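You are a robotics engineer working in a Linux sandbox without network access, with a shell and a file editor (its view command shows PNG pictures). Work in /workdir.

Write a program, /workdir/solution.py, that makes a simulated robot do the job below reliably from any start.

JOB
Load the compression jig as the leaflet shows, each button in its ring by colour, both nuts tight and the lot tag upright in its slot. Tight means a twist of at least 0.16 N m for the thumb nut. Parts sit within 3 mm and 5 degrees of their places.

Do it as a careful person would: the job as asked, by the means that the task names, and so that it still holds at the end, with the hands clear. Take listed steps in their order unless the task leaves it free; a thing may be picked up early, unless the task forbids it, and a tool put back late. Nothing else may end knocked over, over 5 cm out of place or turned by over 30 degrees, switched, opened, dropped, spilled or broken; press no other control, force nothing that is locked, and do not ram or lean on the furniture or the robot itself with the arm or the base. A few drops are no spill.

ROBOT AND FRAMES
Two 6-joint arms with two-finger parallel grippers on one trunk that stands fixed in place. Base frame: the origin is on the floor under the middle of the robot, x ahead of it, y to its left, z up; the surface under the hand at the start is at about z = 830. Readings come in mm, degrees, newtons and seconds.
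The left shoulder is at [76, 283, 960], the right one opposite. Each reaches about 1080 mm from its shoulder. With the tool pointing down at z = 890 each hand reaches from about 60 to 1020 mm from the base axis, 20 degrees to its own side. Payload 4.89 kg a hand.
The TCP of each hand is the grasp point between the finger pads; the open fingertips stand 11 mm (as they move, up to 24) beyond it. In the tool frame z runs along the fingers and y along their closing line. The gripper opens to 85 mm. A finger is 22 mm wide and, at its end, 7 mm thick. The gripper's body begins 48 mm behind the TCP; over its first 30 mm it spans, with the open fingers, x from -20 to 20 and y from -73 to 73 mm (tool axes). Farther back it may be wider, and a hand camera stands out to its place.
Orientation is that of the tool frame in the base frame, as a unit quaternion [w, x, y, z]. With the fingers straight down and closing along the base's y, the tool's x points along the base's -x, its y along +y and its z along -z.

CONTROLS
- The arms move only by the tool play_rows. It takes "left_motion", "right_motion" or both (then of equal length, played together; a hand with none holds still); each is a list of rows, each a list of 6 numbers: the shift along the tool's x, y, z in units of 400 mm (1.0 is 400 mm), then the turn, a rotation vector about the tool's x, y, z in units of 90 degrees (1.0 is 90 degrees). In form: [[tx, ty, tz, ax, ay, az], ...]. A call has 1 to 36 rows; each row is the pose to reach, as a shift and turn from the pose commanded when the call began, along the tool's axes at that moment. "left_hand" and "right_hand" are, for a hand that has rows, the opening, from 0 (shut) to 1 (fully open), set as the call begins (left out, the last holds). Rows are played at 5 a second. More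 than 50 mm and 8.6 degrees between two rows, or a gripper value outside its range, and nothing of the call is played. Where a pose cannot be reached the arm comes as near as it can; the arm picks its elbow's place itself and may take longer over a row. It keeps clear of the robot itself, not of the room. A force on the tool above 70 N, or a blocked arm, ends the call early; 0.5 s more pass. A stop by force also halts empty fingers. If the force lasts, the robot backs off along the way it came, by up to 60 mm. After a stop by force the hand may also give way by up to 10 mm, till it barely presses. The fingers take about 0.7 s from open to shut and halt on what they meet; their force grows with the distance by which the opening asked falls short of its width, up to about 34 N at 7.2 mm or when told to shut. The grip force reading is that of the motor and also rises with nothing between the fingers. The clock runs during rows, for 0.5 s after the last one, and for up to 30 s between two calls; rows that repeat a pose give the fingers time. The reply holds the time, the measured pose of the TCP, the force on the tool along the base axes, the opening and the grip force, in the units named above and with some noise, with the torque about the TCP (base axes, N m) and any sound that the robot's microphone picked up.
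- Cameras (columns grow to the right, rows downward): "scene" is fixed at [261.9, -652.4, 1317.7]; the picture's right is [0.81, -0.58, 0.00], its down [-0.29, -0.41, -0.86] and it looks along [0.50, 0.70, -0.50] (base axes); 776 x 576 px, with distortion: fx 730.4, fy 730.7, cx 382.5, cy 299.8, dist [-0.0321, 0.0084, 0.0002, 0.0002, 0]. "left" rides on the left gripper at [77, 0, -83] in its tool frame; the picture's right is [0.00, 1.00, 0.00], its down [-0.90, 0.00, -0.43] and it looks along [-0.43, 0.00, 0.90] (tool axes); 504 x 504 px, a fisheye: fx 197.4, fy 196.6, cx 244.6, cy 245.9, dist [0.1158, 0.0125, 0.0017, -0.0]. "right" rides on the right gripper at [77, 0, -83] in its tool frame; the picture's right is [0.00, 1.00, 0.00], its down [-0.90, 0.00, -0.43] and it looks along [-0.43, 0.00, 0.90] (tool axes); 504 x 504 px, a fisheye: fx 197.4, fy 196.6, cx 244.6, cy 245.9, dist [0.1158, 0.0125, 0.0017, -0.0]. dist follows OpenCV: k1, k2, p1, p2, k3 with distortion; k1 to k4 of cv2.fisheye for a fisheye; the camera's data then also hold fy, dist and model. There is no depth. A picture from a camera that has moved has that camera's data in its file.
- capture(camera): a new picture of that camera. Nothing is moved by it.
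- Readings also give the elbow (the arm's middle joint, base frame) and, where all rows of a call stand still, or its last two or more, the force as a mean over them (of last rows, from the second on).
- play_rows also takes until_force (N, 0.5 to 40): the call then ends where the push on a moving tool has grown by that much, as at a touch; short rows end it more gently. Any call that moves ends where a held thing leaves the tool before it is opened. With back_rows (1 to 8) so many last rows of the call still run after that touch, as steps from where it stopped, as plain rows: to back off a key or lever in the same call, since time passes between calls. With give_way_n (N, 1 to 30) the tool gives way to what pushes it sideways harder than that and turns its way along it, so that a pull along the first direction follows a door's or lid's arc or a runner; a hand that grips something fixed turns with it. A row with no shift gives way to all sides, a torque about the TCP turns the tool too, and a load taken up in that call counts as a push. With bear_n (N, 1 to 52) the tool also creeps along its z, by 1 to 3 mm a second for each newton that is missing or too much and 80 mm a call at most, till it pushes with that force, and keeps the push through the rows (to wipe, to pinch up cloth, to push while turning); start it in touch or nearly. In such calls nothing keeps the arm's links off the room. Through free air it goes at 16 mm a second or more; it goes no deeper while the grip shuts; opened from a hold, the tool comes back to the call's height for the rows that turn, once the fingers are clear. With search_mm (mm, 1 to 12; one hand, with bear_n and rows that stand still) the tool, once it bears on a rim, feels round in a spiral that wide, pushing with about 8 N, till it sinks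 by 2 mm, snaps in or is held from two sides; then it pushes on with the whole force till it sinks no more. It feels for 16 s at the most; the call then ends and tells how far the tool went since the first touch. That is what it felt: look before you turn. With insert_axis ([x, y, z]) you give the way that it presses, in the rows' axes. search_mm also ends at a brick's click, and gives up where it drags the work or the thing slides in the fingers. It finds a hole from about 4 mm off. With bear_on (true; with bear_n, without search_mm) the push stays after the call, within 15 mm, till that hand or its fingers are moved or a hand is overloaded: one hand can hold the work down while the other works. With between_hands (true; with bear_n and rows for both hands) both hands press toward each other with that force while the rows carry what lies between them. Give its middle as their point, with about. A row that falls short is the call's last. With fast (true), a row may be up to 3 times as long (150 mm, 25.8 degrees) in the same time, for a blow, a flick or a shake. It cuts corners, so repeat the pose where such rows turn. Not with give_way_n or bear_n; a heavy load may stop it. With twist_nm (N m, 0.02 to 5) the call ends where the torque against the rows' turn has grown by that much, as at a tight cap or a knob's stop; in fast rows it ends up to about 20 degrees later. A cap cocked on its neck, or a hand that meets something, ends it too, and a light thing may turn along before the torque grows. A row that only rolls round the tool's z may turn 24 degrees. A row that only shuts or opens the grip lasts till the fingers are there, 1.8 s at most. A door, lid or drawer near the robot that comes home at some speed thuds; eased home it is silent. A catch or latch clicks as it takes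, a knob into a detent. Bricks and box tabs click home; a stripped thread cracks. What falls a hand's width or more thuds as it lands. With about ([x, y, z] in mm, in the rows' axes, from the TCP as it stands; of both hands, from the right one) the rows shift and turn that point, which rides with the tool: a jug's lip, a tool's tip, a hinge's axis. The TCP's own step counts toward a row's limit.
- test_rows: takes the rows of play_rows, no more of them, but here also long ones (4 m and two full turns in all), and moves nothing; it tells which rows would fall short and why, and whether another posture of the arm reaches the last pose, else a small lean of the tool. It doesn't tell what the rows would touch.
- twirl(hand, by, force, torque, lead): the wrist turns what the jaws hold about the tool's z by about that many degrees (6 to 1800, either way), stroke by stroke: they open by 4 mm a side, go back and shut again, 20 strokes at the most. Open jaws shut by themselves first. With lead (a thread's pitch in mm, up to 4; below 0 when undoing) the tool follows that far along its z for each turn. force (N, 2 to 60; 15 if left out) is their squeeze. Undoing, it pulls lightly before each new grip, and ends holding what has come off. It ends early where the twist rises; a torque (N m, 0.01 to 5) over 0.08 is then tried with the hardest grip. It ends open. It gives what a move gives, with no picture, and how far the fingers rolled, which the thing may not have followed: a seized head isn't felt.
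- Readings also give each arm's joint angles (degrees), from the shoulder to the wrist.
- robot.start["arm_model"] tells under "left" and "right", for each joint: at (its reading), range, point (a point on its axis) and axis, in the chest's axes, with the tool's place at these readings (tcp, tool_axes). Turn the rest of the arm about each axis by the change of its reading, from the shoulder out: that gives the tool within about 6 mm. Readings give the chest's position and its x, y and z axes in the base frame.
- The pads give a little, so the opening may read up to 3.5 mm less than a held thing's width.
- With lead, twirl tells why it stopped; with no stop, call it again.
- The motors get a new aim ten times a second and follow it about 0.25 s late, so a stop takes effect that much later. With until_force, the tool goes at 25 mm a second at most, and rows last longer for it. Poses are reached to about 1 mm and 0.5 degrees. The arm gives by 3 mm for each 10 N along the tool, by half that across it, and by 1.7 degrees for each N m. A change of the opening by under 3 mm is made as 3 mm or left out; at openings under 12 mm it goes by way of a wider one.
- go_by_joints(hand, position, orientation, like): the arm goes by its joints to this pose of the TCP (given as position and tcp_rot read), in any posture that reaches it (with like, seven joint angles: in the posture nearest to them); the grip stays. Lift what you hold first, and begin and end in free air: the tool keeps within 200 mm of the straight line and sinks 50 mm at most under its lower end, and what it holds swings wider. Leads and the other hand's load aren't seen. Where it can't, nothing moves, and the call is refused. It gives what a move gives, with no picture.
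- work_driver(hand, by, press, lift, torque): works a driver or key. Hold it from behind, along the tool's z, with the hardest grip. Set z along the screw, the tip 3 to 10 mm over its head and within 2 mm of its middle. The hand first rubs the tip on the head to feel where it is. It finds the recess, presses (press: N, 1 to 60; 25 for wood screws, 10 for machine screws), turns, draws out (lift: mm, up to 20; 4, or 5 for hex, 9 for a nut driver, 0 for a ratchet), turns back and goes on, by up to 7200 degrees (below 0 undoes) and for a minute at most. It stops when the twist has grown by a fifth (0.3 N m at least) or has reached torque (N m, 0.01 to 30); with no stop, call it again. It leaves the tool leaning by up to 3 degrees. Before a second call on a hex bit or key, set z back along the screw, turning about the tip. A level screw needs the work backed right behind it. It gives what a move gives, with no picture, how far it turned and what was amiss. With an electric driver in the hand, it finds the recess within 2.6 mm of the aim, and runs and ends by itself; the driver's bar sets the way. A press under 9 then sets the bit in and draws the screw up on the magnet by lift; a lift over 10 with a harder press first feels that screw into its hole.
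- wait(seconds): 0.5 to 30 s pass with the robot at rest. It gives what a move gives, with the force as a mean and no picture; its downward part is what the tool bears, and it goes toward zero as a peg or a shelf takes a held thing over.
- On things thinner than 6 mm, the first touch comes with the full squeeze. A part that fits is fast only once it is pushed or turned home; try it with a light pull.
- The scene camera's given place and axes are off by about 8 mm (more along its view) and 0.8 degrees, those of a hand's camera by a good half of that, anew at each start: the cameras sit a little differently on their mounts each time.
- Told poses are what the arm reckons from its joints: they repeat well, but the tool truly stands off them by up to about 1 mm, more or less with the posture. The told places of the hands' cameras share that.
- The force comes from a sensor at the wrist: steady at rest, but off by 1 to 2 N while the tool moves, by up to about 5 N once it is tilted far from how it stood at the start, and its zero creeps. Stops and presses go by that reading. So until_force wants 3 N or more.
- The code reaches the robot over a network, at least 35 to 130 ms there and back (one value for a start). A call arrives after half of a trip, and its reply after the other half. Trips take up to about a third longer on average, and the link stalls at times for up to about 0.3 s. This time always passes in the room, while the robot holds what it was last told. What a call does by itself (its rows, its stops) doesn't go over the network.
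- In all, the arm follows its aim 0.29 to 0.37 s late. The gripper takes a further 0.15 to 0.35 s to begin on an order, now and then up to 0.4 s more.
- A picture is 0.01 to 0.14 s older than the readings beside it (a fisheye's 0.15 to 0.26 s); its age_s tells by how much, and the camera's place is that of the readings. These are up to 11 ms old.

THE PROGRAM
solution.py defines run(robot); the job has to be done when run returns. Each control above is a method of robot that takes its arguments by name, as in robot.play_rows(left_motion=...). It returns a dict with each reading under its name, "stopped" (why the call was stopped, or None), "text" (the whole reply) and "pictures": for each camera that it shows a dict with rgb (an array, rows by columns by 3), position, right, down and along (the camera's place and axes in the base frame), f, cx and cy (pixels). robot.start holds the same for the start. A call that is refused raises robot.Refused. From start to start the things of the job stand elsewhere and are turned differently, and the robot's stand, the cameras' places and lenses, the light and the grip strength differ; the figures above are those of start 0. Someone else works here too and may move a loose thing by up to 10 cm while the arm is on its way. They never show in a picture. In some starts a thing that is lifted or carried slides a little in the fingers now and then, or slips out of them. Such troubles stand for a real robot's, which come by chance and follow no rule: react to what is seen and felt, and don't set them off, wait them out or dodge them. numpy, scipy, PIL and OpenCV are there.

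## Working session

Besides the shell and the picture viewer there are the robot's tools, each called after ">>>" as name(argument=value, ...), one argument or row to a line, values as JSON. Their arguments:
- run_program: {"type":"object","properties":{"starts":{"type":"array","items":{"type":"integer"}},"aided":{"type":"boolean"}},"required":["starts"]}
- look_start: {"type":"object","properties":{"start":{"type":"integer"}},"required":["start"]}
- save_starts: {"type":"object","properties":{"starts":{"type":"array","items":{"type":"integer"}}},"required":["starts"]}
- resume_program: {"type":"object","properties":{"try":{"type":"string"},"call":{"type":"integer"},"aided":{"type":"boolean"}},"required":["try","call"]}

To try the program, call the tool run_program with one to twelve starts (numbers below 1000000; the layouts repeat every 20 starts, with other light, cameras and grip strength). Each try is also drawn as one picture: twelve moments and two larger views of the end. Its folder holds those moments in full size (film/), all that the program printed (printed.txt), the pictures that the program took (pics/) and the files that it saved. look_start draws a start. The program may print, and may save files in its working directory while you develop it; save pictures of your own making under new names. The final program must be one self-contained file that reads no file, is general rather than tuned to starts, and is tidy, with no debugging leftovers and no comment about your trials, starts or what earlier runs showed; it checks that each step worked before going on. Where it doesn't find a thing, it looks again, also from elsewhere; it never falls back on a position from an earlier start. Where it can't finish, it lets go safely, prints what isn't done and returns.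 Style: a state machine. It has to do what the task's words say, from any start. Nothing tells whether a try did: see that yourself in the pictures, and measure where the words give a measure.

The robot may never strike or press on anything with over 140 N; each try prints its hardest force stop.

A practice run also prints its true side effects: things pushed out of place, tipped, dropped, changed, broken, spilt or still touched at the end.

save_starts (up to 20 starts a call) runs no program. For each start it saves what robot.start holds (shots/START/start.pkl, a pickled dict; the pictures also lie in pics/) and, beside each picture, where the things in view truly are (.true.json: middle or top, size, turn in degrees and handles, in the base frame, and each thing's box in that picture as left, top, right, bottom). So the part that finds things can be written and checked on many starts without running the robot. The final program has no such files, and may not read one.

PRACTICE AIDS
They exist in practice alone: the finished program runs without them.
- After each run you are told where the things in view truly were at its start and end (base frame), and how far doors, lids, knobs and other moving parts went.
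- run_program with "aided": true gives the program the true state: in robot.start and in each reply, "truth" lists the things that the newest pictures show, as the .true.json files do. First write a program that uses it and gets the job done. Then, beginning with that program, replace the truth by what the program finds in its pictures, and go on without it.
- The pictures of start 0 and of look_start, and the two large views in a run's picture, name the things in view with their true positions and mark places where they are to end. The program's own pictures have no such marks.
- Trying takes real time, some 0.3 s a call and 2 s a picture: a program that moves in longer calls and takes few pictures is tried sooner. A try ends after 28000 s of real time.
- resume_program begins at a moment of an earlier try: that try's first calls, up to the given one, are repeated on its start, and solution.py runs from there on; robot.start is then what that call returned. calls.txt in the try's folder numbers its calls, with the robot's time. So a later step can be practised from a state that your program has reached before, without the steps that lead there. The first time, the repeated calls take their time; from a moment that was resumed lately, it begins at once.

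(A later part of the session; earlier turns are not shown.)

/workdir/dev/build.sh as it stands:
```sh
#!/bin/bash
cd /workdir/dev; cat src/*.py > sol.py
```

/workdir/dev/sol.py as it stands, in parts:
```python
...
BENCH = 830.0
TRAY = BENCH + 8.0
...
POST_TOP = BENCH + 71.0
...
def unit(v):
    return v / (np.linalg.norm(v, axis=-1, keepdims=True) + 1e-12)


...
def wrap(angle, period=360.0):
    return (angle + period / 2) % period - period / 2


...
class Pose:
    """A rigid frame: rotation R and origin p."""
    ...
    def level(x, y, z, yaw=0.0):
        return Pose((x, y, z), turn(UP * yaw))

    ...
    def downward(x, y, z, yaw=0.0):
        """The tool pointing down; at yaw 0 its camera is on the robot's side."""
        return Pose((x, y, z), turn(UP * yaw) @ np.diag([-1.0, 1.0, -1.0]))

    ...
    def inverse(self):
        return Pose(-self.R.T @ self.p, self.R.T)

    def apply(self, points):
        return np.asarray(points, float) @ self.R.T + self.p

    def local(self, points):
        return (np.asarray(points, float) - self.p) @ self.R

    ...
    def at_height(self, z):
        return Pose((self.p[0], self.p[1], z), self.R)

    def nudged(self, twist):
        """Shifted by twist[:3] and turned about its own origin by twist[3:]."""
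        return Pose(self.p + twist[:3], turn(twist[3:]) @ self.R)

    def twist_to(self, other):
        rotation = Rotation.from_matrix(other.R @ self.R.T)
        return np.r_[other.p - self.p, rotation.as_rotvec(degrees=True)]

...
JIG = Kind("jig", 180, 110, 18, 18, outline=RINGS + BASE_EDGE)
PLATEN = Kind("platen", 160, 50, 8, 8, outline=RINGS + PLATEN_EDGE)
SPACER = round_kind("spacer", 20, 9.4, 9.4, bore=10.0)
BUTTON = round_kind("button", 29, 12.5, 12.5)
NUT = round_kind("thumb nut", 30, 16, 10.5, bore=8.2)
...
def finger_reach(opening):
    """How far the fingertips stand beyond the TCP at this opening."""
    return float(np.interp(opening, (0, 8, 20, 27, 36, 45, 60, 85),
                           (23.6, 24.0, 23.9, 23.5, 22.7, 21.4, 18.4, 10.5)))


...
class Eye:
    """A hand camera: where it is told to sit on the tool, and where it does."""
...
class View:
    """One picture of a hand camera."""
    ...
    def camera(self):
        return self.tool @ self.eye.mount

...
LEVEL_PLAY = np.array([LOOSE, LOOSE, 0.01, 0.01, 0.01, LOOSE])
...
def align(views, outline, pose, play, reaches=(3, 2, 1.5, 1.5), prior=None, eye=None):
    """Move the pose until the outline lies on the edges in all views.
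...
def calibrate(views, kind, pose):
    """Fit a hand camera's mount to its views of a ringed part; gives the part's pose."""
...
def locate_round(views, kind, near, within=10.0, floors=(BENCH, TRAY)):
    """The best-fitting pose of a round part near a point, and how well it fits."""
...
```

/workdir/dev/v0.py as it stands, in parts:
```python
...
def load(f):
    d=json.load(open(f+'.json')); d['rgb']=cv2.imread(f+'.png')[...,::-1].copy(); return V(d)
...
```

View /workdir/dev/a.png

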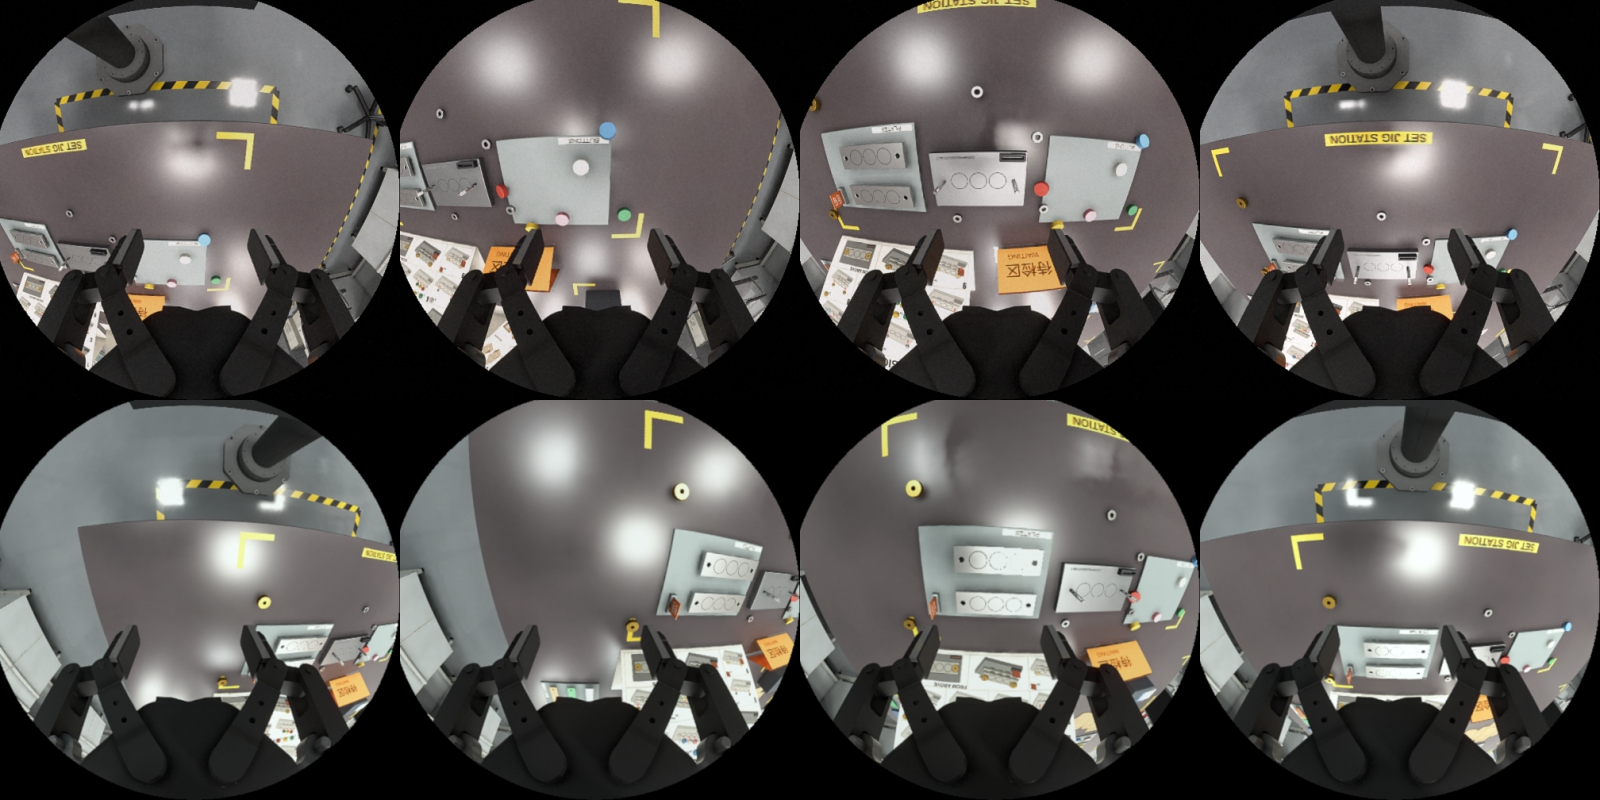

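```bash
cd /workdir/dev; python - <<'EOF'
import json,numpy as np
for st in range(20):
    T=[]
    for c in ['scene','left','right']:
        for t in json.load(open(f'/workdir/shots/{st}/pics/000_{c}.true.json'))['things']:
            if not any(u['name']==t['name'] and u['centre']==t['centre'] for u in T): T.append(t)
    j=[t for t in T if t['name']=='compression jig'][0]
    f=lambda t:'(%d,%d%s)'%(t['centre'][0],t['centre'][1],'/%d'%t['tilt'] if t.get('tilt') else '')
    print(st,'jig',f(j),int(j['yaw']),'R%d'%np.hypot(j['centre'][0]-60,j['centre'][1]+420),'tag',*[f(t) for t in T if t['name']=='lot tag'],'nuts',*[f(t) for t in T if t['name']=='thumb nut'],'tilted',sum(1 for t in T if t.get('tilt')), 'pl',*[f(t) for t in T if t['name']=='platen'])
EOF
cat ../runs/006_start4/calls.txt | head -20; python -c "
import json;d=json.load(open('/workdir/shots/4/pics/000_scene.true.json'));print({k:v for k,v in d.items() if k!='things'});print(d['things'][0])"
```

```text
0 jig (764,113) 171 R883 tag (795,-215) nuts (541,-285) (677,-308) tilted 1 pl (703,-87) (791,-89)
1 jig (710,-13) 102 R766 tag (750,-355) nuts (456,-252) (692,-428) tilted 3 pl (654,-230) (742,-230)
2 jig (828,187) 171 R978 tag (854,-197) nuts (722,-253) (815,-303) tilted 0 pl (773,-62) (861,-72)
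3 jig (715,61) -13 R812 tag (811,-280) nuts (556,-210) (617,-293) tilted 0 pl (720,-151) (808,-155)
4 jig (628,16) -170 R716 tag (700,-305) nuts (520,-392) (584,-395) tilted 3 pl (604,-180) (692,-180)
5 jig (548,27) -171 R661 tag (674,-305) nuts (376,-158) (673,-405) tilted 0 pl (563,-194) (650,-182)
6 jig (780,100) -90 R888 tag (861,-245) nuts (701,-272/44) (665,-343) tilted 3 pl (753,-130) (841,-121)
7 jig (780,50) -90 R859 tag (877,-290) nuts (679,-297) (770,-404) tilted 1 pl (783,-164) (871,-165)
8 jig (708,97) 57 R828 tag (836,-299) nuts (538,-209) (718,-306) tilted 0 pl (738,-175) (826,-174)
9 jig (728,83) -88 R836 tag (701,-250) nuts (481,-170) (742,-343) tilted 0 pl (604,-126) (692,-125)
10 jig (780,100) -90 R888 tag (813,-246) nuts (591,-263) (873,-326) tilted 3 pl (722,-117) (810,-121)
11 jig (626,73) -179 R750 tag (668,-319) nuts (465,-268) (676,-425) tilted 0 pl (567,-198) (655,-195)
12 jig (649,-2) 88 R722 tag (750,-355) nuts (536,-258) (722,-447) tilted 3 pl (654,-230) (742,-230)
13 jig (662,-82) -163 R690 tag (700,-405) nuts (577,-492) (657,-453) tilted 0 pl (604,-280) (692,-280)
14 jig (780,0) -90 R833 tag (860,-362) nuts (595,-139) (712,-364) tilted 0 pl (761,-239) (849,-237)
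15 jig (630,-50) -90 R679 tag (720,-420) nuts (407,-300) (648,-447/46) tilted 1 pl (634,-288) (722,-295)
16 jig (680,100) -90 R809 tag (762,-240) nuts (685,-359) (753,-331) tilted 2 pl (664,-116) (752,-115)
17 jig (688,70) 172 R796 tag (616,-325) nuts (484,-223/44) (639,-431) tilted 2 pl (580,-171) (660,-208)
18 jig (670,-4) 116 R738 tag (700,-355) nuts (480,-424) (626,-451) tilted 1 pl (604,-230) (692,-230)
19 jig (664,84) 141 R786 tag (700,-255) nuts (547,-183) (591,-330) tilted 2 pl (604,-130) (692,-130)
1 1.4 s play_rows
2 3.9 s play_rows
3 4.0 s capture
4 6.5 s play_rows
5 6.6 s capture
6 9.4 s play_rows
7 9.5 s capture
8 12.0 s play_rows
9 12.1 s capture
10 14.3 s play_rows
11 14.4 s capture
12 17.7 s play_rows
13 17.8 s capture
14 21.2 s play_rows
15 21.2 s capture
16 24.6 s play_rows
17 24.7 s capture
18 28.1 s play_rows
19 28.1 s capture
20 29.9 s play_rows
{'time_s': 0.0}
{'name': 'compression jig', 'centre': [628.0, 16.0, 865.0], 'size': [180.0, 110.0, 71.0], 'yaw': -170.0, 'tilt': 0, 'foot_top_z': [830.0, 901.0], 'box': [361, 285, 517, 382]}
```

```bash
cd /workdir/dev; python - <<'EOF'
import pickle
s=pickle.load(open('/workdir/shots/4/start.pkl','rb'))
print(s.keys()); print(s['arm_model']['right'])
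EOF
cat > src/g_hand.py <<'EOF'
# ------------------------------------------------------------------- hands

class Setback(Exception):
    """A step has not gone as planned."""


TRAVEL = POST_TOP + 50
ROW_LIMIT = 36


class Hand:
    """One arm with its gripper and its camera."""

    def __init__(self, robot, name):
        self.robot = robot
        self.name = name
        self.reading = robot.start
        self.eye = Eye(self.pose, robot.start["pictures"][name])

    def read(self, name):
        return self.reading[f"{self.name}_{name}"]

    @property
    def pose(self):
        w, x, y, z = self.read("tcp_rot")
        return Pose(self.read("position"), Rotation.from_quat([x, y, z, w]).as_matrix())

    @property
    def opening(self):
        return float(self.read("grip_width"))

    def rows(self, poses):
        steps = [self.pose.inverse() @ pose for pose in poses]
        return [[*(step.p / 400), *(Rotation.from_matrix(step.R).as_rotvec(degrees=True) / 90)]
                for step in steps]

    def play(self, poses, opening=None, **options):
        """Run through the poses; gives why the call was stopped, if it was."""
        options[f"{self.name}_motion"] = self.rows(poses)
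        if opening is not None:
            options[f"{self.name}_hand"] = float(np.clip(opening / 85, 0, 1))
        self.reading = self.robot.play_rows(**options)
        return self.reading["stopped"]

    def move(self, goal, opening=None, pace=45.0, settle=1, **options):
        """Go straight to the goal, easing in and out, by at most pace mm a row."""
        start = self.pose
        twist = start.twist_to(goal)
        count = int(1.5 * max(np.linalg.norm(twist[:3]) / pace, np.linalg.norm(twist[3:]) / 8.2)) + 1
        if count + settle > ROW_LIMIT:
            return (self.move(start.nudged(twist / 2), opening, pace, 0, **options)
                    or self.move(goal, None, pace, settle, **options))
        shares = np.arange(1, count + 1) / count
        poses = [start.nudged(twist * s * s * (3 - 2 * s)) for s in shares]
        return self.play(poses + [goal] * settle, opening, **options)

    def grip(self, opening):
        self.play([self.pose] * 3, opening)

    def look(self):
        picture = self.robot.capture(camera=self.name)["pictures"][self.name]
        return View(self.eye, picture, self.pose.p, self.opening)


EOF
cat > exp1.py <<'EOF'
import os, json, pickle
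np.set_printoptions(precision=2,suppress=True,linewidth=200)
def truth0():
    st = int(os.getcwd().split('start')[-1]) % 20
    T = []
    for c in ['scene', 'left', 'right']:
        for t in json.load(open(f'/workdir/shots/{st}/pics/000_{c}.true.json'))['things']:
            if not any(u['name'] == t['name'] and u['centre'] == t['centre'] for u in T): T.append(t)
    return T
D=Pose.downward
def cal(h,kind,pose):
    c=pose.p; vs=[]
    for d, z, y in (((0, 0), 945, 0), ((0, 0), 945, 85), ((0, 0), 945, -85), ((-50, 0), 990, 0), ((20, -20), 935, 0)):
        h.move(D(c[0]+d[0],c[1]+d[1],z,y),settle=3); vs.append(h.look())
    return calibrate(vs,kind,pose)
def travel(h,x,y,yaw,z=TRAVEL,opening=None,settle=1):
    if h.pose.p[2]<TRAVEL-3: h.move(h.pose.at_height(TRAVEL))
    h.move(D(x,y,z,yaw),opening,settle=settle)
def rep(h,m,s=None): print(m,h.pose.p,'w',h.opening,'F',h.read('contact_force'),'M',h.read('moment'),'t',h.reading['t'],(s or '')[:40])
LOG=[]
def shot(h,tag,**k):
    p=h.robot.capture(camera=h.name); LOG.append(dict(hand=h.name,tag=tag,pic=p['pictures'][h.name],truth=p.get('truth'),read=dict(h.reading,pictures=None),mount=h.eye.mount.p,mountR=h.eye.mount.R,**k))
    return View(h.eye,p['pictures'][h.name],h.pose.p,h.opening)
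def pick_round(h,kind,c,yaw=0):
    travel(h,c[0]+45,c[1],0,935,opening=kind.width+16,settle=3); a=shot(h,'A')
    h.move(D(c[0],c[1],935,yaw)); h.move(D(c[0],c[1],885,yaw),settle=3); b=shot(h,'B')
    p,s=locate_round([a,b],kind,c); floor=BENCH if c[2]-kind.height/2<834 else TRAY
    z=floor+(1.5 if kind is not NUT else 4.5)+finger_reach(kind.width)
    h.move(D(p.p[0],p.p[1],885,yaw)); st=h.move(D(p.p[0],p.p[1],z,yaw),until_force=6)
    h.grip(0); rep(h,'grip %s %.2f'%(kind.name,s),st); shot(h,'gripped '+kind.name)
    hold=h.pose.p[2]-floor
    h.move(h.pose.at_height(TRAVEL),settle=3); shot(h,'held '+kind.name)
    return hold
def run(robot):
    T=truth0(); L,R=Hand(robot,'left'),Hand(robot,'right'); N=lambda n:[t for t in T if t['name']==n]
    j=N('compression jig')[0]; pl=N('platen')
    R.move(D(480,-350,1080)); 
    jig=cal(L,JIG,Pose.level(*j['centre'][:2],848,j['yaw'])); print('jig',jig.p,jig.yaw); yaw=wrap(jig.yaw,180)
    sp,bt=N('steel spacer'),N('test button')
    def spacer(t,x,seat,offs):
        hold=pick_round(L,SPACER,t['centre'])
        for o in offs:
            q=jig.apply((x+o[0],o[1],0)); travel(L,q[0],q[1],yaw,POST_TOP+hold+6,settle=3); e=jig.local(L.pose.p)[:2]-(x,0); shot(L,'hover spacer')
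            s=L.move(L.pose.at_height(seat+hold-2),until_force=5); rep(L,'spacer off %s bottom %.1f'%(e,L.pose.p[2]-hold),s)
            if o is not offs[-1]: L.move(L.pose.at_height(POST_TOP+hold+6))
        L.grip(30); L.move(L.pose.at_height(TRAVEL),settle=3); shot(L,'placed spacer')
    def button(t,x,seat):
        hold=pick_round(L,BUTTON,t['centre']); q=jig.apply((x,0,0)); travel(L,q[0],q[1],yaw,settle=3); shot(L,'hover button')
        L.move(L.pose.at_height(seat+hold+8)); s=L.move(L.pose.at_height(seat+hold-3),until_force=5); rep(L,'button bottom %.1f'%(L.pose.p[2]-hold),s)
        L.grip(40); L.move(L.pose.at_height(TRAVEL),settle=3); shot(L,'placed button')
    def platen(t,seat,offs):
        L.move(D(480,350,1080)); pp=Pose.level(*t['centre'][:2],854,t['yaw'])
        if not R.eye.calibrated: pp=cal(R,PLATEN,pp)
        y=wrap(pp.yaw,180); travel(R,*pp.p[:2],y,opening=66,settle=3); v=shot(R,'A platen'); pp=align([v],PLATEN.outline,pp,LEVEL_PLAY)
        y=wrap(pp.yaw,180); R.move(D(*pp.p[:2],890,y)); s=R.move(D(*pp.p[:2],843+finger_reach(50),y),until_force=6); R.grip(0); rep(R,'grip platen',s); hold=R.pose.p[2]-846
        R.move(R.pose.at_height(TRAVEL),settle=3); rep(R,'lifted'); shot(R,'held platen')
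        for o in offs:
            q=jig.apply((o[0],o[1],0)); travel(R,q[0],q[1],yaw+o[2],POST_TOP+hold+6,settle=3); e=jig.local(R.pose.p)[:2]; v=shot(R,'hover platen')
            hp=align([v],PLATEN.outline,Pose.level(*R.pose.p[:2],R.pose.p[2]-hold+8,R.pose.yaw),(50,50,3,3,3,50)); print('  seen',jig.local(hp.p),wrap(hp.yaw-jig.yaw,180),hp.tilt)
            s=R.move(R.pose.at_height(seat+hold-2),until_force=5); rep(R,'platen off %s bottom %.1f'%(e,R.pose.p[2]-hold),s)
            if o is not offs[-1]: R.move(R.pose.at_height(POST_TOP+hold+6))
        R.grip(60); R.move(R.pose.at_height(TRAVEL),settle=3); shot(R,'placed platen'); R.move(D(480,-350,1080))
    spacer(sp[0],-66,848,[(0,0),(1,0),(0,1.5),(2,0),(0,0.01)]); spacer(sp[1],66,848,[(0,0)])
    for t,x in zip(bt[:3],(-36,0,36)): button(t,x,848)
    platen(pl[0],860.5,[(0,0,0),(1,0,0),(0,1.5,0),(0,0,0.01)])
    spacer(sp[2],-66,868.5,[(0,0)]); spacer(sp[3],66,868.5,[(0,0)])
    for t,x in zip(bt[3:],(-36,0,36)): button(t,x,868.5)
    platen(pl[1],881,[(0,0,0)])
    L.move(D(480,350,1080))
    hold=pick_round(R,NUT,N('thumb nut')[0]['centre']); q=jig.apply((-66,0,0)); travel(R,q[0],q[1],0,POST_TOP+hold+6,settle=3); shot(R,'hover nut'); print(jig.local(R.pose.p),hold)
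    s=R.move(R.pose.at_height(POST_TOP+hold-10),until_force=5); rep(R,'nut bottom %.1f'%(R.pose.p[2]-hold),s); shot(R,'nut on')
    pickle.dump(dict(log=LOG,jig=(jig.p,jig.R),start=robot.start),open('log.pkl','wb'))
EOF
./build.sh; cat sol.py exp1.py > ../solution.py
```

```text
dict_keys(['stopped', 'text', 't', 'left_position', 'left_tcp_rot', 'left_contact_force', 'left_moment', 'left_grip_width', 'left_grip_force', 'left_joint angles', 'left_elbow', 'right_position', 'right_tcp_rot', 'right_contact_force', 'right_moment', 'right_grip_width', 'right_grip_force', 'right_joint angles', 'right_elbow', 'chest position', 'chest axes', 'pictures', 'arm_model'])
{'at': [5.75, -3.81, 0.0, 99.53, 95.84, 90.02, 5.61], 'range': [[-170.0, 170.0], [-95.0, 112.0], [0.0, 0.0], [2.0, 164.0], [-66.0, 273.0], [-170.0, 170.0], [-175.0, 175.0]], 'point': [[60.0, -420.0, 0.0], [46.2, -282.7, 0.0], [46.2, -282.7, 0.0], [31.2, -415.9, 424.1], [419.3, -376.8, 384.9], [406.6, -250.4, 384.9], [506.3, -240.4, 285.1]], 'axis': [[0.0, 0.0, 1.0], [-0.1002, 0.995, 0.0], [0.0, 0.0, 0.0], [-0.1002, 0.995, 0.0], [0.1002, -0.995, 0.0], [-0.995, -0.1002, -0.0019], [0.002, -0.0001, -1.0]], 'slides': [False, False, False, False, False, False, False], 'tcp': [506.6, -240.4, 143.1], 'tool_axes': [[-1.0, -0.0024, -0.002], [-0.0024, 1.0, -0.0001], [0.002, -0.0001, -1.0]]}
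```

>>> run_program(
  starts=[13],
  aided=true,
)

```text
start 13: the program ran to its end; ended at 428 s after 280 calls; force stops 0; side effects: sj nut0 is still touched; picture: runs/009_start13/film.png
truly, at the start (base frame, mm): compression jig middle [662.0, -82.0, 865.0], turned -163.0 degrees; steel spacer middle [506.0, 271.0, 843.0], turned 66.0 degrees; steel spacer middle [511.0, -5.0, 835.0], turned -116.0 degrees; test button middle [619.0, 144.0, 844.0], turned 120.0 degrees; test button middle [525.0, 163.0, 844.0], turned -19.0 degrees; test button middle [602.0, 291.0, 844.0], turned -103.0 degrees; platen middle [604.0, -280.0, 850.0], turned -90.0 degrees; steel spacer middle [736.0, 102.0, 835.0], turned 15.0 degrees; steel spacer middle [545.0, 341.0, 843.0], turned 134.0 degrees; test button middle [514.0, -80.0, 836.0], turned -108.0 degrees; test button middle [686.0, 36.0, 836.0], turned -89.0 degrees; test button middle [664.0, 264.0, 844.0], turned 75.0 degrees; platen middle [692.0, -280.0, 850.0], turned -90.0 degrees; lot tag middle [700.0, -405.0, 859.0], turned 0.0 degrees; thumb nut middle [577.0, -492.0, 838.0], turned -60.0 degrees; thumb nut middle [657.0, -453.0, 838.0], turned 58.0 degrees
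truly, at the end (base frame, mm): compression jig middle [662.0, -82.0, 865.0], turned -163.0 degrees; steel spacer middle [599.0, -101.0, 853.0], turned -99.0 degrees; platen middle [662.0, -82.0, 864.0], turned -163.0 degrees; steel spacer middle [725.0, -63.0, 873.0], turned 32.0 degrees; steel spacer middle [599.0, -101.0, 873.0], turned 152.0 degrees; test button middle [697.0, -70.0, 875.0], turned -91.0 degrees; test button middle [662.0, -82.0, 875.0], turned -72.0 degrees; test button middle [628.0, -92.0, 875.0], turned 92.0 degrees; platen middle [662.0, -82.0, 885.0], turned -163.0 degrees; lot tag middle [700.0, -405.0, 859.0], turned 0.0 degrees; thumb nut middle [725.0, -63.0, 905.0], turned -60.0 degrees; thumb nut middle [657.0, -453.0, 838.0], turned 58.0 degrees; table sign middle [850.0, 80.0, 885.0], turned 94.0 degrees; parts board middle [640.0, -305.0, 840.0], turned -90.0 degrees; parts board middle [579.0, 229.0, 834.0], turned -103.0 degrees; leaflet middle [951.0, -289.0, 963.0], turned -87.0 degrees
.12] bottom 860.6 [661.5 -81.8 877.9] w 50.2 F [-0.1, 1.2, -2.1] M [-0.15, -0.03, -0.01] t 222.8 stopped in row 3 (right hand): the force
  seen [ 0.77 -0.05 67.15] -0.12854950486109828 0.13081414144678133
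platen off [0.96 0.16] bottom 860.9 [661.5 -82.3 878.2] w 50.2 F [1.1, 0.7, -4.3] M [-0.03, 0.06, 0.01] t 230.0 stopped in row 3 (right hand): the force
  seen [-0.41  0.93 67.38] 0.33237640812455993 0.12954997093683887
platen off [-0.2   1.14] bottom 899.2 [662.3 -82.8 916.5] w 50.2 F [-0.7, 1.3, -4.4] M [-0.03, -0.02, 0.06] t 235.6 stopped in row 1 (right hand): the force
  seen [-0.07 -0.44 67.47] -0.2682760223965488 0.7345003020941697
platen off [ 0.21 -0.24] bottom 861.1 [662.1 -81.8 878.4] w 50.2 F [0.0, 0.7, -3.9] M [-0.09, -0.04, 0.02] t 242.6 stopped in row 3 (right hand): the force
grip spacer 0.80 [735.9 101.5 855.9] w 19.1 F [0.0, -1.0, 0.7] M [0.15, -0.02, 0.01] t 262.7 
spacer off [0.17 0.38] bottom 867.9 [725.  -63.3 893.8] w 19.1 F [0.6, -1.0, 3.7] M [0.19, 0.09, 0.0] t 270.4 
grip spacer 0.86 [545.3 340.5 863.1] w 19.1 F [0.4, -1.1, 0.7] M [0.15, 0.03, 0.01] t 287.1 
spacer off [-0.45  0.6 ] bottom 868.2 [ 598.9 -100.8  893.3] w 19.1 F [0.4, -0.9, 3.3] M [0.15, 0.07, 0.02] t 296.3 
grip button 0.78 [514.2 -79.6 855. ] w 27.7 F [-0.1, -1.0, 1.5] M [0.12, 0.0, 0.0] t 311.2 
button bottom 868.4 [696.2 -70.4 893.4] w 27.7 F [0.9, -0.9, 2.0] M [0.1, 0.08, 0.01] t 319.5 stopped in row 2 (left hand): the force 
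grip button 0.86 [686.8  36.2 854.7] w 28.1 F [1.0, -1.1, 0.3] M [0.15, 0.11, 0.01] t 334.4 
button bottom 868.4 [662.2 -82.  893.1] w 27.7 F [-0.9, -0.9, 4.8] M [0.28, -0.02, 0.02] t 342.1 
grip button 0.60 [664.2 264.2 862.1] w 27.7 F [0.0, -1.3, 1.3] M [0.19, -0.04, 0.0] t 358.4 
button bottom 868.4 [627.8 -92.6 892.5] w 27.7 F [-0.8, -0.7, 4.7] M [0.11, -0.01, 0.01] t 367.2 
grip platen [ 692.  -279.5  863.8] w 50.2 F [0.1, 0.8, 0.9] M [-0.38, -0.01, 0.01] t 391.7 
lifted [ 691.9 -279.8  950.8] w 50.2 F [0.4, 0.7, -4.5] M [-0.1, 0.04, -0.02] t 393.6 
  seen [ 0.05  0.05 67.31] 0.4658038707304968 0.32525538274301163
platen off [0.26 0.26] bottom 899.4 [661.3 -82.1 917.2] w 50.2 F [0.3, 1.6, -4.4] M [-0.23, 0.04, 0.0] t 399.4 stopped in row 1 (right hand): the force
grip thumb nut 0.87 [ 577.2 -491.   857.8] w 30.0 F [0.6, 1.2, 0.8] M [-0.16, 0.09, 0.04] t 419.3 
[-66.65   0.42  84.9 ] 27.799999999999955
nut bottom 897.1 [725.4 -62.5 924.9] w 30.0 F [0.6, 0.5, 1.1] M [-0.11, 0.03, 0.03] t 427.7 stopped in row 2 (right hand): the force
```

```bash
cd /workdir/runs/009_start13; head -36 printed.txt | cut -c1-170
```

```text
jig [661.68 -81.97 848.  ] -163.19112977312997
grip spacer 0.72 [506.2 271.  863.3] w 20.1 F [0.7, -1.2, 0.3] M [0.17, 0.1, 0.01] t 39.1 
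spacer off [-1.06 -0.6 ] bottom 899.3 [725.4 -62.4 924.6] w 20.1 F [0.0, -1.6, -0.7] M [0.18, 0.07, -0.01] t 46.9 stopped in row 2 (left hand): the force 
spacer off [ 0.82 -0.23] bottom 847.9 [724.2 -62.8 873.2] w 20.1 F [3.4, -1.6, 4.2] M [0.21, 0.1, 0.0] t 54.4 
spacer off [0.47 1.02] bottom 899.9 [724.8 -63.9 925.2] w 19.5 F [0.1, -1.6, -0.7] M [0.24, 0.02, -0.02] t 60.0 stopped in row 2 (left hand): the force 
spacer off [1.97 0.46] bottom 866.1 [723.9 -62.9 891.4] w 19.5 F [1.1, -0.9, -0.3] M [0.11, 0.09, -0.01] t 66.7 stopped in row 3 (left hand): the force 
spacer off [ 0.32 -0.5 ] bottom 848.1 [724.6 -62.9 873.4] w 19.5 F [0.0, -1.3, 3.9] M [0.24, 0.14, -0.01] t 74.3 
grip spacer 0.83 [510.6  -5.4 855.2] w 20.1 F [0.7, -1.1, 1.4] M [0.15, 0.09, 0.01] t 89.4 
spacer off [-0.17 -0.22] bottom 848.0 [ 598.8 -100.7  873.2] w 20.1 F [0.3, -1.6, 1.3] M [0.22, 0.01, 0.0] t 97.7 stopped in row 4 (left hand): the force 
grip button 0.80 [619.2 143.1 863.6] w 27.7 F [0.7, -0.3, 3.4] M [0.06, 0.14, 0.0] t 113.1 
button bottom 848.4 [696.2 -72.3 874. ] w 27.7 F [0.6, -1.0, 1.1] M [0.14, 0.09, 0.0] t 121.3 stopped in row 2 (left hand): the force 
grip button 0.84 [524.5 162.6 862.9] w 27.7 F [0.4, -1.3, 0.6] M [0.18, 0.06, 0.02] t 136.6 
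button bottom 848.1 [661.5 -82.1 873. ] w 27.7 F [0.9, -1.6, 1.5] M [0.21, 0.1, 0.0] t 145.2 stopped in row 2 (left hand): the force 
grip button 0.74 [600.8 289.7 862.9] w 27.7 F [0.5, -1.3, 1.4] M [0.2, 0.06, 0.01] t 161.2 
button bottom 847.9 [627.6 -92.4 872.8] w 27.7 F [0.6, -1.1, 2.3] M [0.16, 0.06, 0.01] t 170.4 stopped in row 2 (left hand): the force 
grip platen [ 604.1 -279.6  863.3] w 50.2 F [0.5, -0.2, 0.1] M [0.07, 0.0, -0.01] t 213.5 
lifted [ 604.2 -279.3  951. ] w 50.2 F [0.0, 0.8, -4.5] M [-0.12, -0.01, 0.0] t 215.5 
  seen [-0.03 -0.33 67.28] 0.4072363334860256 0.4607552513759665
platen off [ 0.15 -0.12] bottom 860.6 [661.5 -81.8 877.9] w 50.2 F [-0.1, 1.2, -2.1] M [-0.15, -0.03, -0.01] t 222.8 stopped in row 3 (right hand): the force
  seen [ 0.77 -0.05 67.15] -0.12854950486109828 0.13081414144678133
platen off [0.96 0.16] bottom 860.9 [661.5 -82.3 878.2] w 50.2 F [1.1, 0.7, -4.3] M [-0.03, 0.06, 0.01] t 230.0 stopped in row 3 (right hand): the force
  seen [-0.41  0.93 67.38] 0.33237640812455993 0.12954997093683887
platen off [-0.2   1.14] bottom 899.2 [662.3 -82.8 916.5] w 50.2 F [-0.7, 1.3, -4.4] M [-0.03, -0.02, 0.06] t 235.6 stopped in row 1 (right hand): the force
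  seen [-0.07 -0.44 67.47] -0.2682760223965488 0.7345003020941697
platen off [ 0.21 -0.24] bottom 861.1 [662.1 -81.8 878.4] w 50.2 F [0.0, 0.7, -3.9] M [-0.09, -0.04, 0.02] t 242.6 stopped in row 3 (right hand): the force
grip spacer 0.80 [735.9 101.5 855.9] w 19.1 F [0.0, -1.0, 0.7] M [0.15, -0.02, 0.01] t 262.7 
spacer off [0.17 0.38] bottom 867.9 [725.  -63.3 893.8] w 19.1 F [0.6, -1.0, 3.7] M [0.19, 0.09, 0.0] t 270.4 
grip spacer 0.86 [545.3 340.5 863.1] w 19.1 F [0.4, -1.1, 0.7] M [0.15, 0.03, 0.01] t 287.1 
spacer off [-0.45  0.6 ] bottom 868.2 [ 598.9 -100.8  893.3] w 19.1 F [0.4, -0.9, 3.3] M [0.15, 0.07, 0.02] t 296.3 
grip button 0.78 [514.2 -79.6 855. ] w 27.7 F [-0.1, -1.0, 1.5] M [0.12, 0.0, 0.0] t 311.2 
button bottom 868.4 [696.2 -70.4 893.4] w 27.7 F [0.9, -0.9, 2.0] M [0.1, 0.08, 0.01] t 319.5 stopped in row 2 (left hand): the force 
grip button 0.86 [686.8  36.2 854.7] w 28.1 F [1.0, -1.1, 0.3] M [0.15, 0.11, 0.01] t 334.4 
button bottom 868.4 [662.2 -82.  893.1] w 27.7 F [-0.9, -0.9, 4.8] M [0.28, -0.02, 0.02] t 342.1 
grip button 0.60 [664.2 264.2 862.1] w 27.7 F [0.0, -1.3, 1.3] M [0.19, -0.04, 0.0] t 358.4 
button bottom 868.4 [627.8 -92.6 892.5] w 27.7 F [-0.8, -0.7, 4.7] M [0.11, -0.01, 0.01] t 367.2 
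grip platen [ 692.  -279.5  863.8] w 50.2 F [0.1, 0.8, 0.9] M [-0.38, -0.01, 0.01] t 391.7 
```

View /workdir/runs/009_start13/film.png

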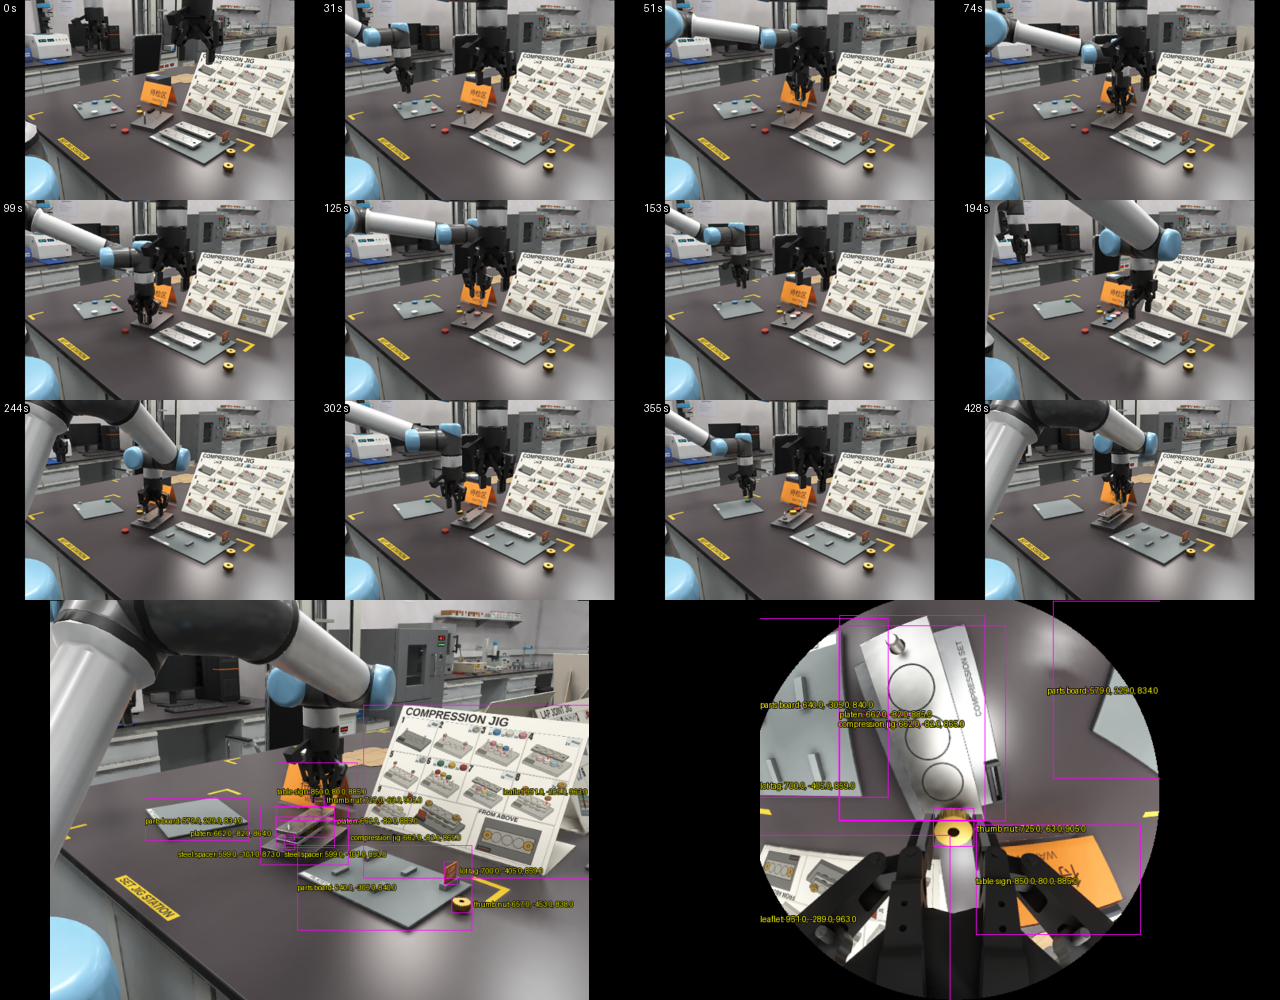

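```bash
cd /workdir/dev
cat > exp2.py <<'EOF'
np.set_printoptions(precision=2,suppress=True,linewidth=200)
def run(robot):
    R=Hand(robot,'right'); L=Hand(robot,'left')
    def rep(m): print(m,R.pose.p,'yaw %.1f tilt %.1f'%(R.pose.yaw,R.pose.tilt),'w',R.opening,'F',R.read('contact_force'),'M',R.read('moment'),'t',R.reading['t'],'|',R.reading['stopped'])
    rep('start')
    for k in range(10):
        R.reading=robot.twirl(hand='right',by=360,force=20,torque=0.25,lead=1.25); rep('twirl')
        if k==0 or R.reading['stopped']: print(R.reading['text'][:900]); print([k for k in R.reading if not k.startswith('left')])
        if R.reading['stopped']: break
    # lattice
    L.move(Pose.downward(600,300,960,30),settle=3); p0=L.pose
    def step(row,**k):
        L.reading=robot.play_rows(left_motion=[row]*3,**k); d=p0.inverse()@L.pose
        return np.r_[d.p,Rotation.from_matrix(d.R).as_rotvec(degrees=True)]
    for i in range(8): print('x',step([0.2/400,0,0,0,0,0]))
    for i in range(6): print('y',step([0,0.45/400,0,0,0,0]))
    for i in range(8): print('rz',step([0,0,0,0,0,0.1/90]))
    for i in range(6): print('rx about',step([0,0,0,0.2/90,0,0],about=[0,0,-100]))
EOF
cat sol.py exp2.py > ../solution.py; tail -2 ../runs/009_start13/calls.txt
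```

```text
279 427.7 s play_rows
280 427.8 s capture
```

>>> resume_program(
  try="009_start13",
  call=280,
  aided=true,
)

```text
start 13: the program crashed; ended at 428 s after 0 calls; force stops 0; side effects: sj nut0 is still touched; picture: runs/010_start13/film.png
truly, at the start (base frame, mm): compression jig middle [662.0, -82.0, 865.0], turned -163.0 degrees; steel spacer middle [506.0, 271.0, 843.0], turned 66.0 degrees; steel spacer middle [511.0, -5.0, 835.0], turned -116.0 degrees; test button middle [619.0, 144.0, 844.0], turned 120.0 degrees; test button middle [525.0, 163.0, 844.0], turned -19.0 degrees; test button middle [602.0, 291.0, 844.0], turned -103.0 degrees; platen middle [604.0, -280.0, 850.0], turned -90.0 degrees; steel spacer middle [736.0, 102.0, 835.0], turned 15.0 degrees; steel spacer middle [545.0, 341.0, 843.0], turned 134.0 degrees; test button middle [514.0, -80.0, 836.0], turned -108.0 degrees; test button middle [686.0, 36.0, 836.0], turned -89.0 degrees; test button middle [664.0, 264.0, 844.0], turned 75.0 degrees; platen middle [692.0, -280.0, 850.0], turned -90.0 degrees; lot tag middle [700.0, -405.0, 859.0], turned 0.0 degrees; thumb nut middle [577.0, -492.0, 838.0], turned -60.0 degrees; thumb nut middle [657.0, -453.0, 838.0], turned 58.0 degrees
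truly, at the end (base frame, mm): compression jig middle [662.0, -82.0, 865.0], turned -163.0 degrees; steel spacer middle [726.0, -62.0, 853.0], turned 88.0 degrees; steel spacer middle [599.0, -101.0, 853.0], turned -99.0 degrees; test button middle [697.0, -72.0, 854.0], turned 137.0 degrees; test button middle [662.0, -82.0, 854.0], turned -2.0 degrees; test button middle [629.0, -92.0, 854.0], turned -87.0 degrees; platen middle [662.0, -82.0, 864.0], turned -163.0 degrees; steel spacer middle [725.0, -63.0, 873.0], turned 32.0 degrees; steel spacer middle [599.0, -101.0, 873.0], turned 152.0 degrees; test button middle [697.0, -70.0, 875.0], turned -91.0 degrees; test button middle [662.0, -82.0, 875.0], turned -72.0 degrees; test button middle [628.0, -92.0, 875.0], turned 92.0 degrees; platen middle [662.0, -82.0, 885.0], turned -163.0 degrees; lot tag middle [700.0, -405.0, 859.0], turned 0.0 degrees; thumb nut middle [725.0, -63.0, 905.0], turned -60.0 degrees; thumb nut middle [657.0, -453.0, 838.0], turned 58.0 degrees
Traceback (most recent call last):
  File "solution.py", line 601, in run
    R=Hand(robot,'right'); L=Hand(robot,'left')
                             ~~~~^^^^^^^^^^^^^^
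  File "solution.py", line 552, in __init__
    self.eye = Eye(self.pose, robot.start["pictures"][name])
                              ~~~~~~~~~~~~~~~~~~~~~~~^^^^^^
KeyError: 'left'
```

```bash
cd /workdir/dev; sed -i "s/^    R=Hand(robot,'right'); L=Hand(robot,'left')/    for h in('left','right'): robot.start.setdefault('pictures',{})[h]=robot.capture(camera=h)['pictures'][h]\n&/" exp2.py; cat sol.py exp2.py > ../solution.py
```

```text
(no output)
```

>>> resume_program(
  try="009_start13",
  call=280,
  aided=true,
)

```text
start 13: the program ran to its end; ended at 671 s after 38 calls; force stops 0; side effects: none; picture: runs/011_start13/film.png
truly, at the start (base frame, mm): compression jig middle [662.0, -82.0, 865.0], turned -163.0 degrees; steel spacer middle [506.0, 271.0, 843.0], turned 66.0 degrees; steel spacer middle [511.0, -5.0, 835.0], turned -116.0 degrees; test button middle [619.0, 144.0, 844.0], turned 120.0 degrees; test button middle [525.0, 163.0, 844.0], turned -19.0 degrees; test button middle [602.0, 291.0, 844.0], turned -103.0 degrees; platen middle [604.0, -280.0, 850.0], turned -90.0 degrees; steel spacer middle [736.0, 102.0, 835.0], turned 15.0 degrees; steel spacer middle [545.0, 341.0, 843.0], turned 134.0 degrees; test button middle [514.0, -80.0, 836.0], turned -108.0 degrees; test button middle [686.0, 36.0, 836.0], turned -89.0 degrees; test button middle [664.0, 264.0, 844.0], turned 75.0 degrees; platen middle [692.0, -280.0, 850.0], turned -90.0 degrees; lot tag middle [700.0, -405.0, 859.0], turned 0.0 degrees; thumb nut middle [577.0, -492.0, 838.0], turned -60.0 degrees; thumb nut middle [657.0, -453.0, 838.0], turned 58.0 degrees
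truly, at the end (base frame, mm): compression jig middle [662.0, -82.0, 865.0], turned -163.0 degrees; steel spacer middle [599.0, -101.0, 853.0], turned -99.0 degrees; platen middle [662.0, -82.0, 864.0], turned -163.0 degrees; steel spacer middle [599.0, -101.0, 873.0], turned 152.0 degrees; test button middle [697.0, -70.0, 875.0], turned -91.0 degrees; test button middle [628.0, -92.0, 875.0], turned 92.0 degrees; platen middle [662.0, -82.0, 885.0], turned -163.0 degrees; lot tag middle [700.0, -405.0, 859.0], turned 0.0 degrees; thumb nut middle [725.0, -63.0, 898.0], turned -55.0 degrees; thumb nut middle [657.0, -453.0, 838.0], turned 58.0 degrees; parts board middle [579.0, 229.0, 834.0], turned -103.0 degrees; table sign middle [850.0, 80.0, 885.0], turned 94.0 degrees; parts board middle [640.0, -305.0, 840.0], turned -90.0 degrees; leaflet middle [951.0, -289.0, 963.0], turned -87.0 degrees
3.3 919.3] yaw 0.6 tilt 2.5 w 45.2 F [0.6, 0.7, -0.5] M [-0.1, 0.09, 0.01] t 584.6 | None
twirl [724.7 -63.6 918.5] yaw 0.9 tilt 2.9 w 44.9 F [0.9, 0.7, -0.3] M [-0.1, 0.12, 0.02] t 616.2 | None
twirl [724.7 -63.3 918.8] yaw -8.8 tilt 2.3 w 44.6 F [0.6, 1.1, -0.7] M [-0.16, 0.08, 0.02] t 629.6 | the twist at the wrist rose to the torque asked for
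t: 629.6
left_position: [480.6, 350.1, 1080.2]
left_tcp_rot: [0.001, -0.001, 1.0, 0.0]
left_contact_force: [0.8, -1.1, 0.9]
left_mean force: [0.77, -1.23, 0.85]
left_moment: [0.14, 0.08, 0.0]
left_grip_width: 40.3
left_grip_force: 0.0
left_joint angles: [-8.9, -11.4, 0.0, 109.4, 98.2, 90.0, -8.8]
left_elbow: [-22.0, 399.9, 1376.9]
right_position: [724.7, -63.3, 918.8]
right_tcp_rot: [0.002, 0.077, 0.997, 0.02]
right_contact_force: [0.6, 1.1, -0.7]
right_mean force: [0.68, 1.02, -0.5]
right_moment: [-0.16, 0.08, 0.02]
right_grip_width: 44.6
right_grip_force: 0.0
right_joint angles: [17.3, 39.0, 0.0, 70.6, 110.6, 88.0, 26.1]
right_elbow: [313.0, -334.0, 1290.0]
chest position: [0.1, -0.1, 960.0]
chest axes: [[1.0, 0.0, 0.0], [0.0, 1.0, 0.0], [0.0, 0.0, 1.0]]
fingers rolled: 8.0
strokes: 2
stopped: the twist at the wrist rose to the torque asked for
['stopped', 'text', 't', 'right_position', 'right_tcp_rot', 'right_contact_force', 'right_mean force', 'right_moment', 'right_grip_width', 'right_grip_force', 'right_joint angles', 'right_elbow', 'chest position', 'chest axes', 'fingers rolled', 'strokes', 'truth', 'pictures']
x [0. 0. 0. 0. 0. 0.]
x [0. 0. 0. 0. 0. 0.]
x [0. 0. 0. 0. 0. 0.]
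x [0. 0. 0. 0. 0. 0.]
x [ 0.83 -0.44  0.1   0.    0.    0.  ]
x [ 0.83 -0.44  0.1   0.    0.    0.  ]
x [ 0.83 -0.44  0.1   0.    0.    0.  ]
x [ 0.83 -0.44  0.1   0.    0.    0.  ]
y [1.   0.46 0.1  0.   0.   0.  ]
y [1.   0.46 0.1  0.   0.   0.  ]
y [1.4  1.38 0.2  0.   0.   0.  ]
y [1.4  1.38 0.2  0.   0.   0.  ]
y [1.6  2.43 0.2  0.   0.   0.  ]
y [1.74 2.39 0.2  0.   0.   0.  ]
rz [1.65 2.34 0.2  0.   0.   0.  ]
rz [1.65 2.34 0.2  0.   0.   0.  ]
rz [1.6  2.43 0.2  0.   0.   0.  ]
rz [ 1.65  2.34  0.2   0.   -0.    0.47]
rz [ 1.65  2.34  0.2   0.   -0.    0.47]
rz [ 1.65  2.34  0.2   0.   -0.    0.47]
rz [ 1.65  2.34  0.2   0.   -0.    0.47]
rz [ 1.65  2.34  0.2   0.   -0.    0.47]
rx about [ 0.78  2.65  0.2   0.   -0.    0.47]
rx about [1.37 1.83 0.3  0.41 0.23 0.83]
rx about [1.37 1.83 0.3  0.41 0.23 0.83]
rx about [1.26 1.42 0.5  0.92 0.13 0.83]
rx about [1.31 1.33 0.5  0.92 0.13 0.83]
rx about [1.31 1.33 0.5  0.92 0.13 0.83]
```

```bash
cd /workdir/runs/011_start13; grep -E "^(twirl|start|fingers|strokes|stopped)" printed.txt | cut -c1-170
```

```text
start [725.6 -63.  924.8] yaw 0.1 tilt 0.1 w 30.0 F [0.6, 0.5, 0.9] M [-0.1, 0.02, 0.03] t 427.8 | None
twirl [724.9 -62.7 924.1] yaw 0.1 tilt 0.4 w 45.2 F [0.6, 1.0, 0.4] M [-0.15, 0.08, 0.02] t 458.9 | None
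fingers rolled: 360.0
strokes: 4
twirl [724.9 -62.7 923.2] yaw 0.5 tilt 0.6 w 45.2 F [0.4, 1.1, 0.1] M [-0.17, 0.05, 0.01] t 490.4 | None
twirl [725.  -63.  922.2] yaw 0.7 tilt 1.1 w 45.2 F [0.9, 0.9, -0.3] M [-0.13, 0.13, 0.01] t 521.5 | None
twirl [725.2 -63.3 920.6] yaw 0.8 tilt 1.5 w 45.2 F [0.4, 1.1, -0.6] M [-0.17, 0.07, 0.01] t 553.4 | None
twirl [724.9 -63.3 919.3] yaw 0.6 tilt 2.5 w 45.2 F [0.6, 0.7, -0.5] M [-0.1, 0.09, 0.01] t 584.6 | None
twirl [724.7 -63.6 918.5] yaw 0.9 tilt 2.9 w 44.9 F [0.9, 0.7, -0.3] M [-0.1, 0.12, 0.02] t 616.2 | None
twirl [724.7 -63.3 918.8] yaw -8.8 tilt 2.3 w 44.6 F [0.6, 1.1, -0.7] M [-0.16, 0.08, 0.02] t 629.6 | the twist at the wrist rose to the torque asked for
fingers rolled: 8.0
strokes: 2
stopped: the twist at the wrist rose to the torque asked for
```

```bash
cd /workdir/dev; grep -n twirl ../runs/011_start13/calls.txt | tail -2; cat > exp2.py <<'EOF'
import pickle
np.set_printoptions(precision=2,suppress=True,linewidth=200)
def run(robot):
    for h in('left','right'): robot.start.setdefault('pictures',{})[h]=robot.capture(camera=h)['pictures'][h]
    R=Hand(robot,'right'); L=Hand(robot,'left')
    def rep(m):
        t=[(u['centre'],u['yaw']) for u in robot.capture(camera='right')['truth'] if u['name']=='thumb nut' and u['centre'][2]>880]
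        print(m,R.pose.p,'yaw %.1f tilt %.1f'%(R.pose.yaw,R.pose.tilt),'w',R.opening,'F',R.read('contact_force'),'M',R.read('moment'),R.reading.get('fingers rolled'),R.reading.get('strokes'),'|',(R.reading['stopped'] or '')[:60],t)
    rep('start')
    for tq in (0.25,0.35):
        R.move(Pose.downward(725,-63,917.5,0)); R.reading=robot.twirl(hand='right',by=360,force=20,torque=tq,lead=1.25); rep('twirl %.2f'%tq)
    R.move(Pose.downward(725,-63,917.5,0)); R.grip(0); rep('gripped')
    for k in range(8):
        R.reading=robot.play_rows(right_motion=[[0,0,0,0,0,1/90]]*3); rep('turn')
    R.grip(45); rep('open')
    R.move(Pose.downward(725,-63,990,0)); R.move(Pose.downward(725,-63,945,80),settle=3); v=R.look(); cv2.imwrite('v.png',v.image[...,::-1].astype(np.uint8))
    # lattice
    L.move(Pose.downward(600,300,960,0),settle=3); p0=L.pose; cmd=np.zeros(3); out=[]; rng=np.random.default_rng(0)
    for i in range(90):
        size=(1.5,4,15)[i%3]; d=unit(rng.normal(size=3)-cmd/20)*size; cmd+=d
        L.reading=robot.play_rows(left_motion=[[*(d/400),0,0,0]]*3); out.append((size,*d,*cmd,*p0.local(L.pose.p),*L.pose.p))
    np.save('lat.npy',np.array(out))
EOF
cat sol.py exp2.py > ../solution.py
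```

```text
288:288 616.2 s twirl
289:289 629.6 s twirl
```

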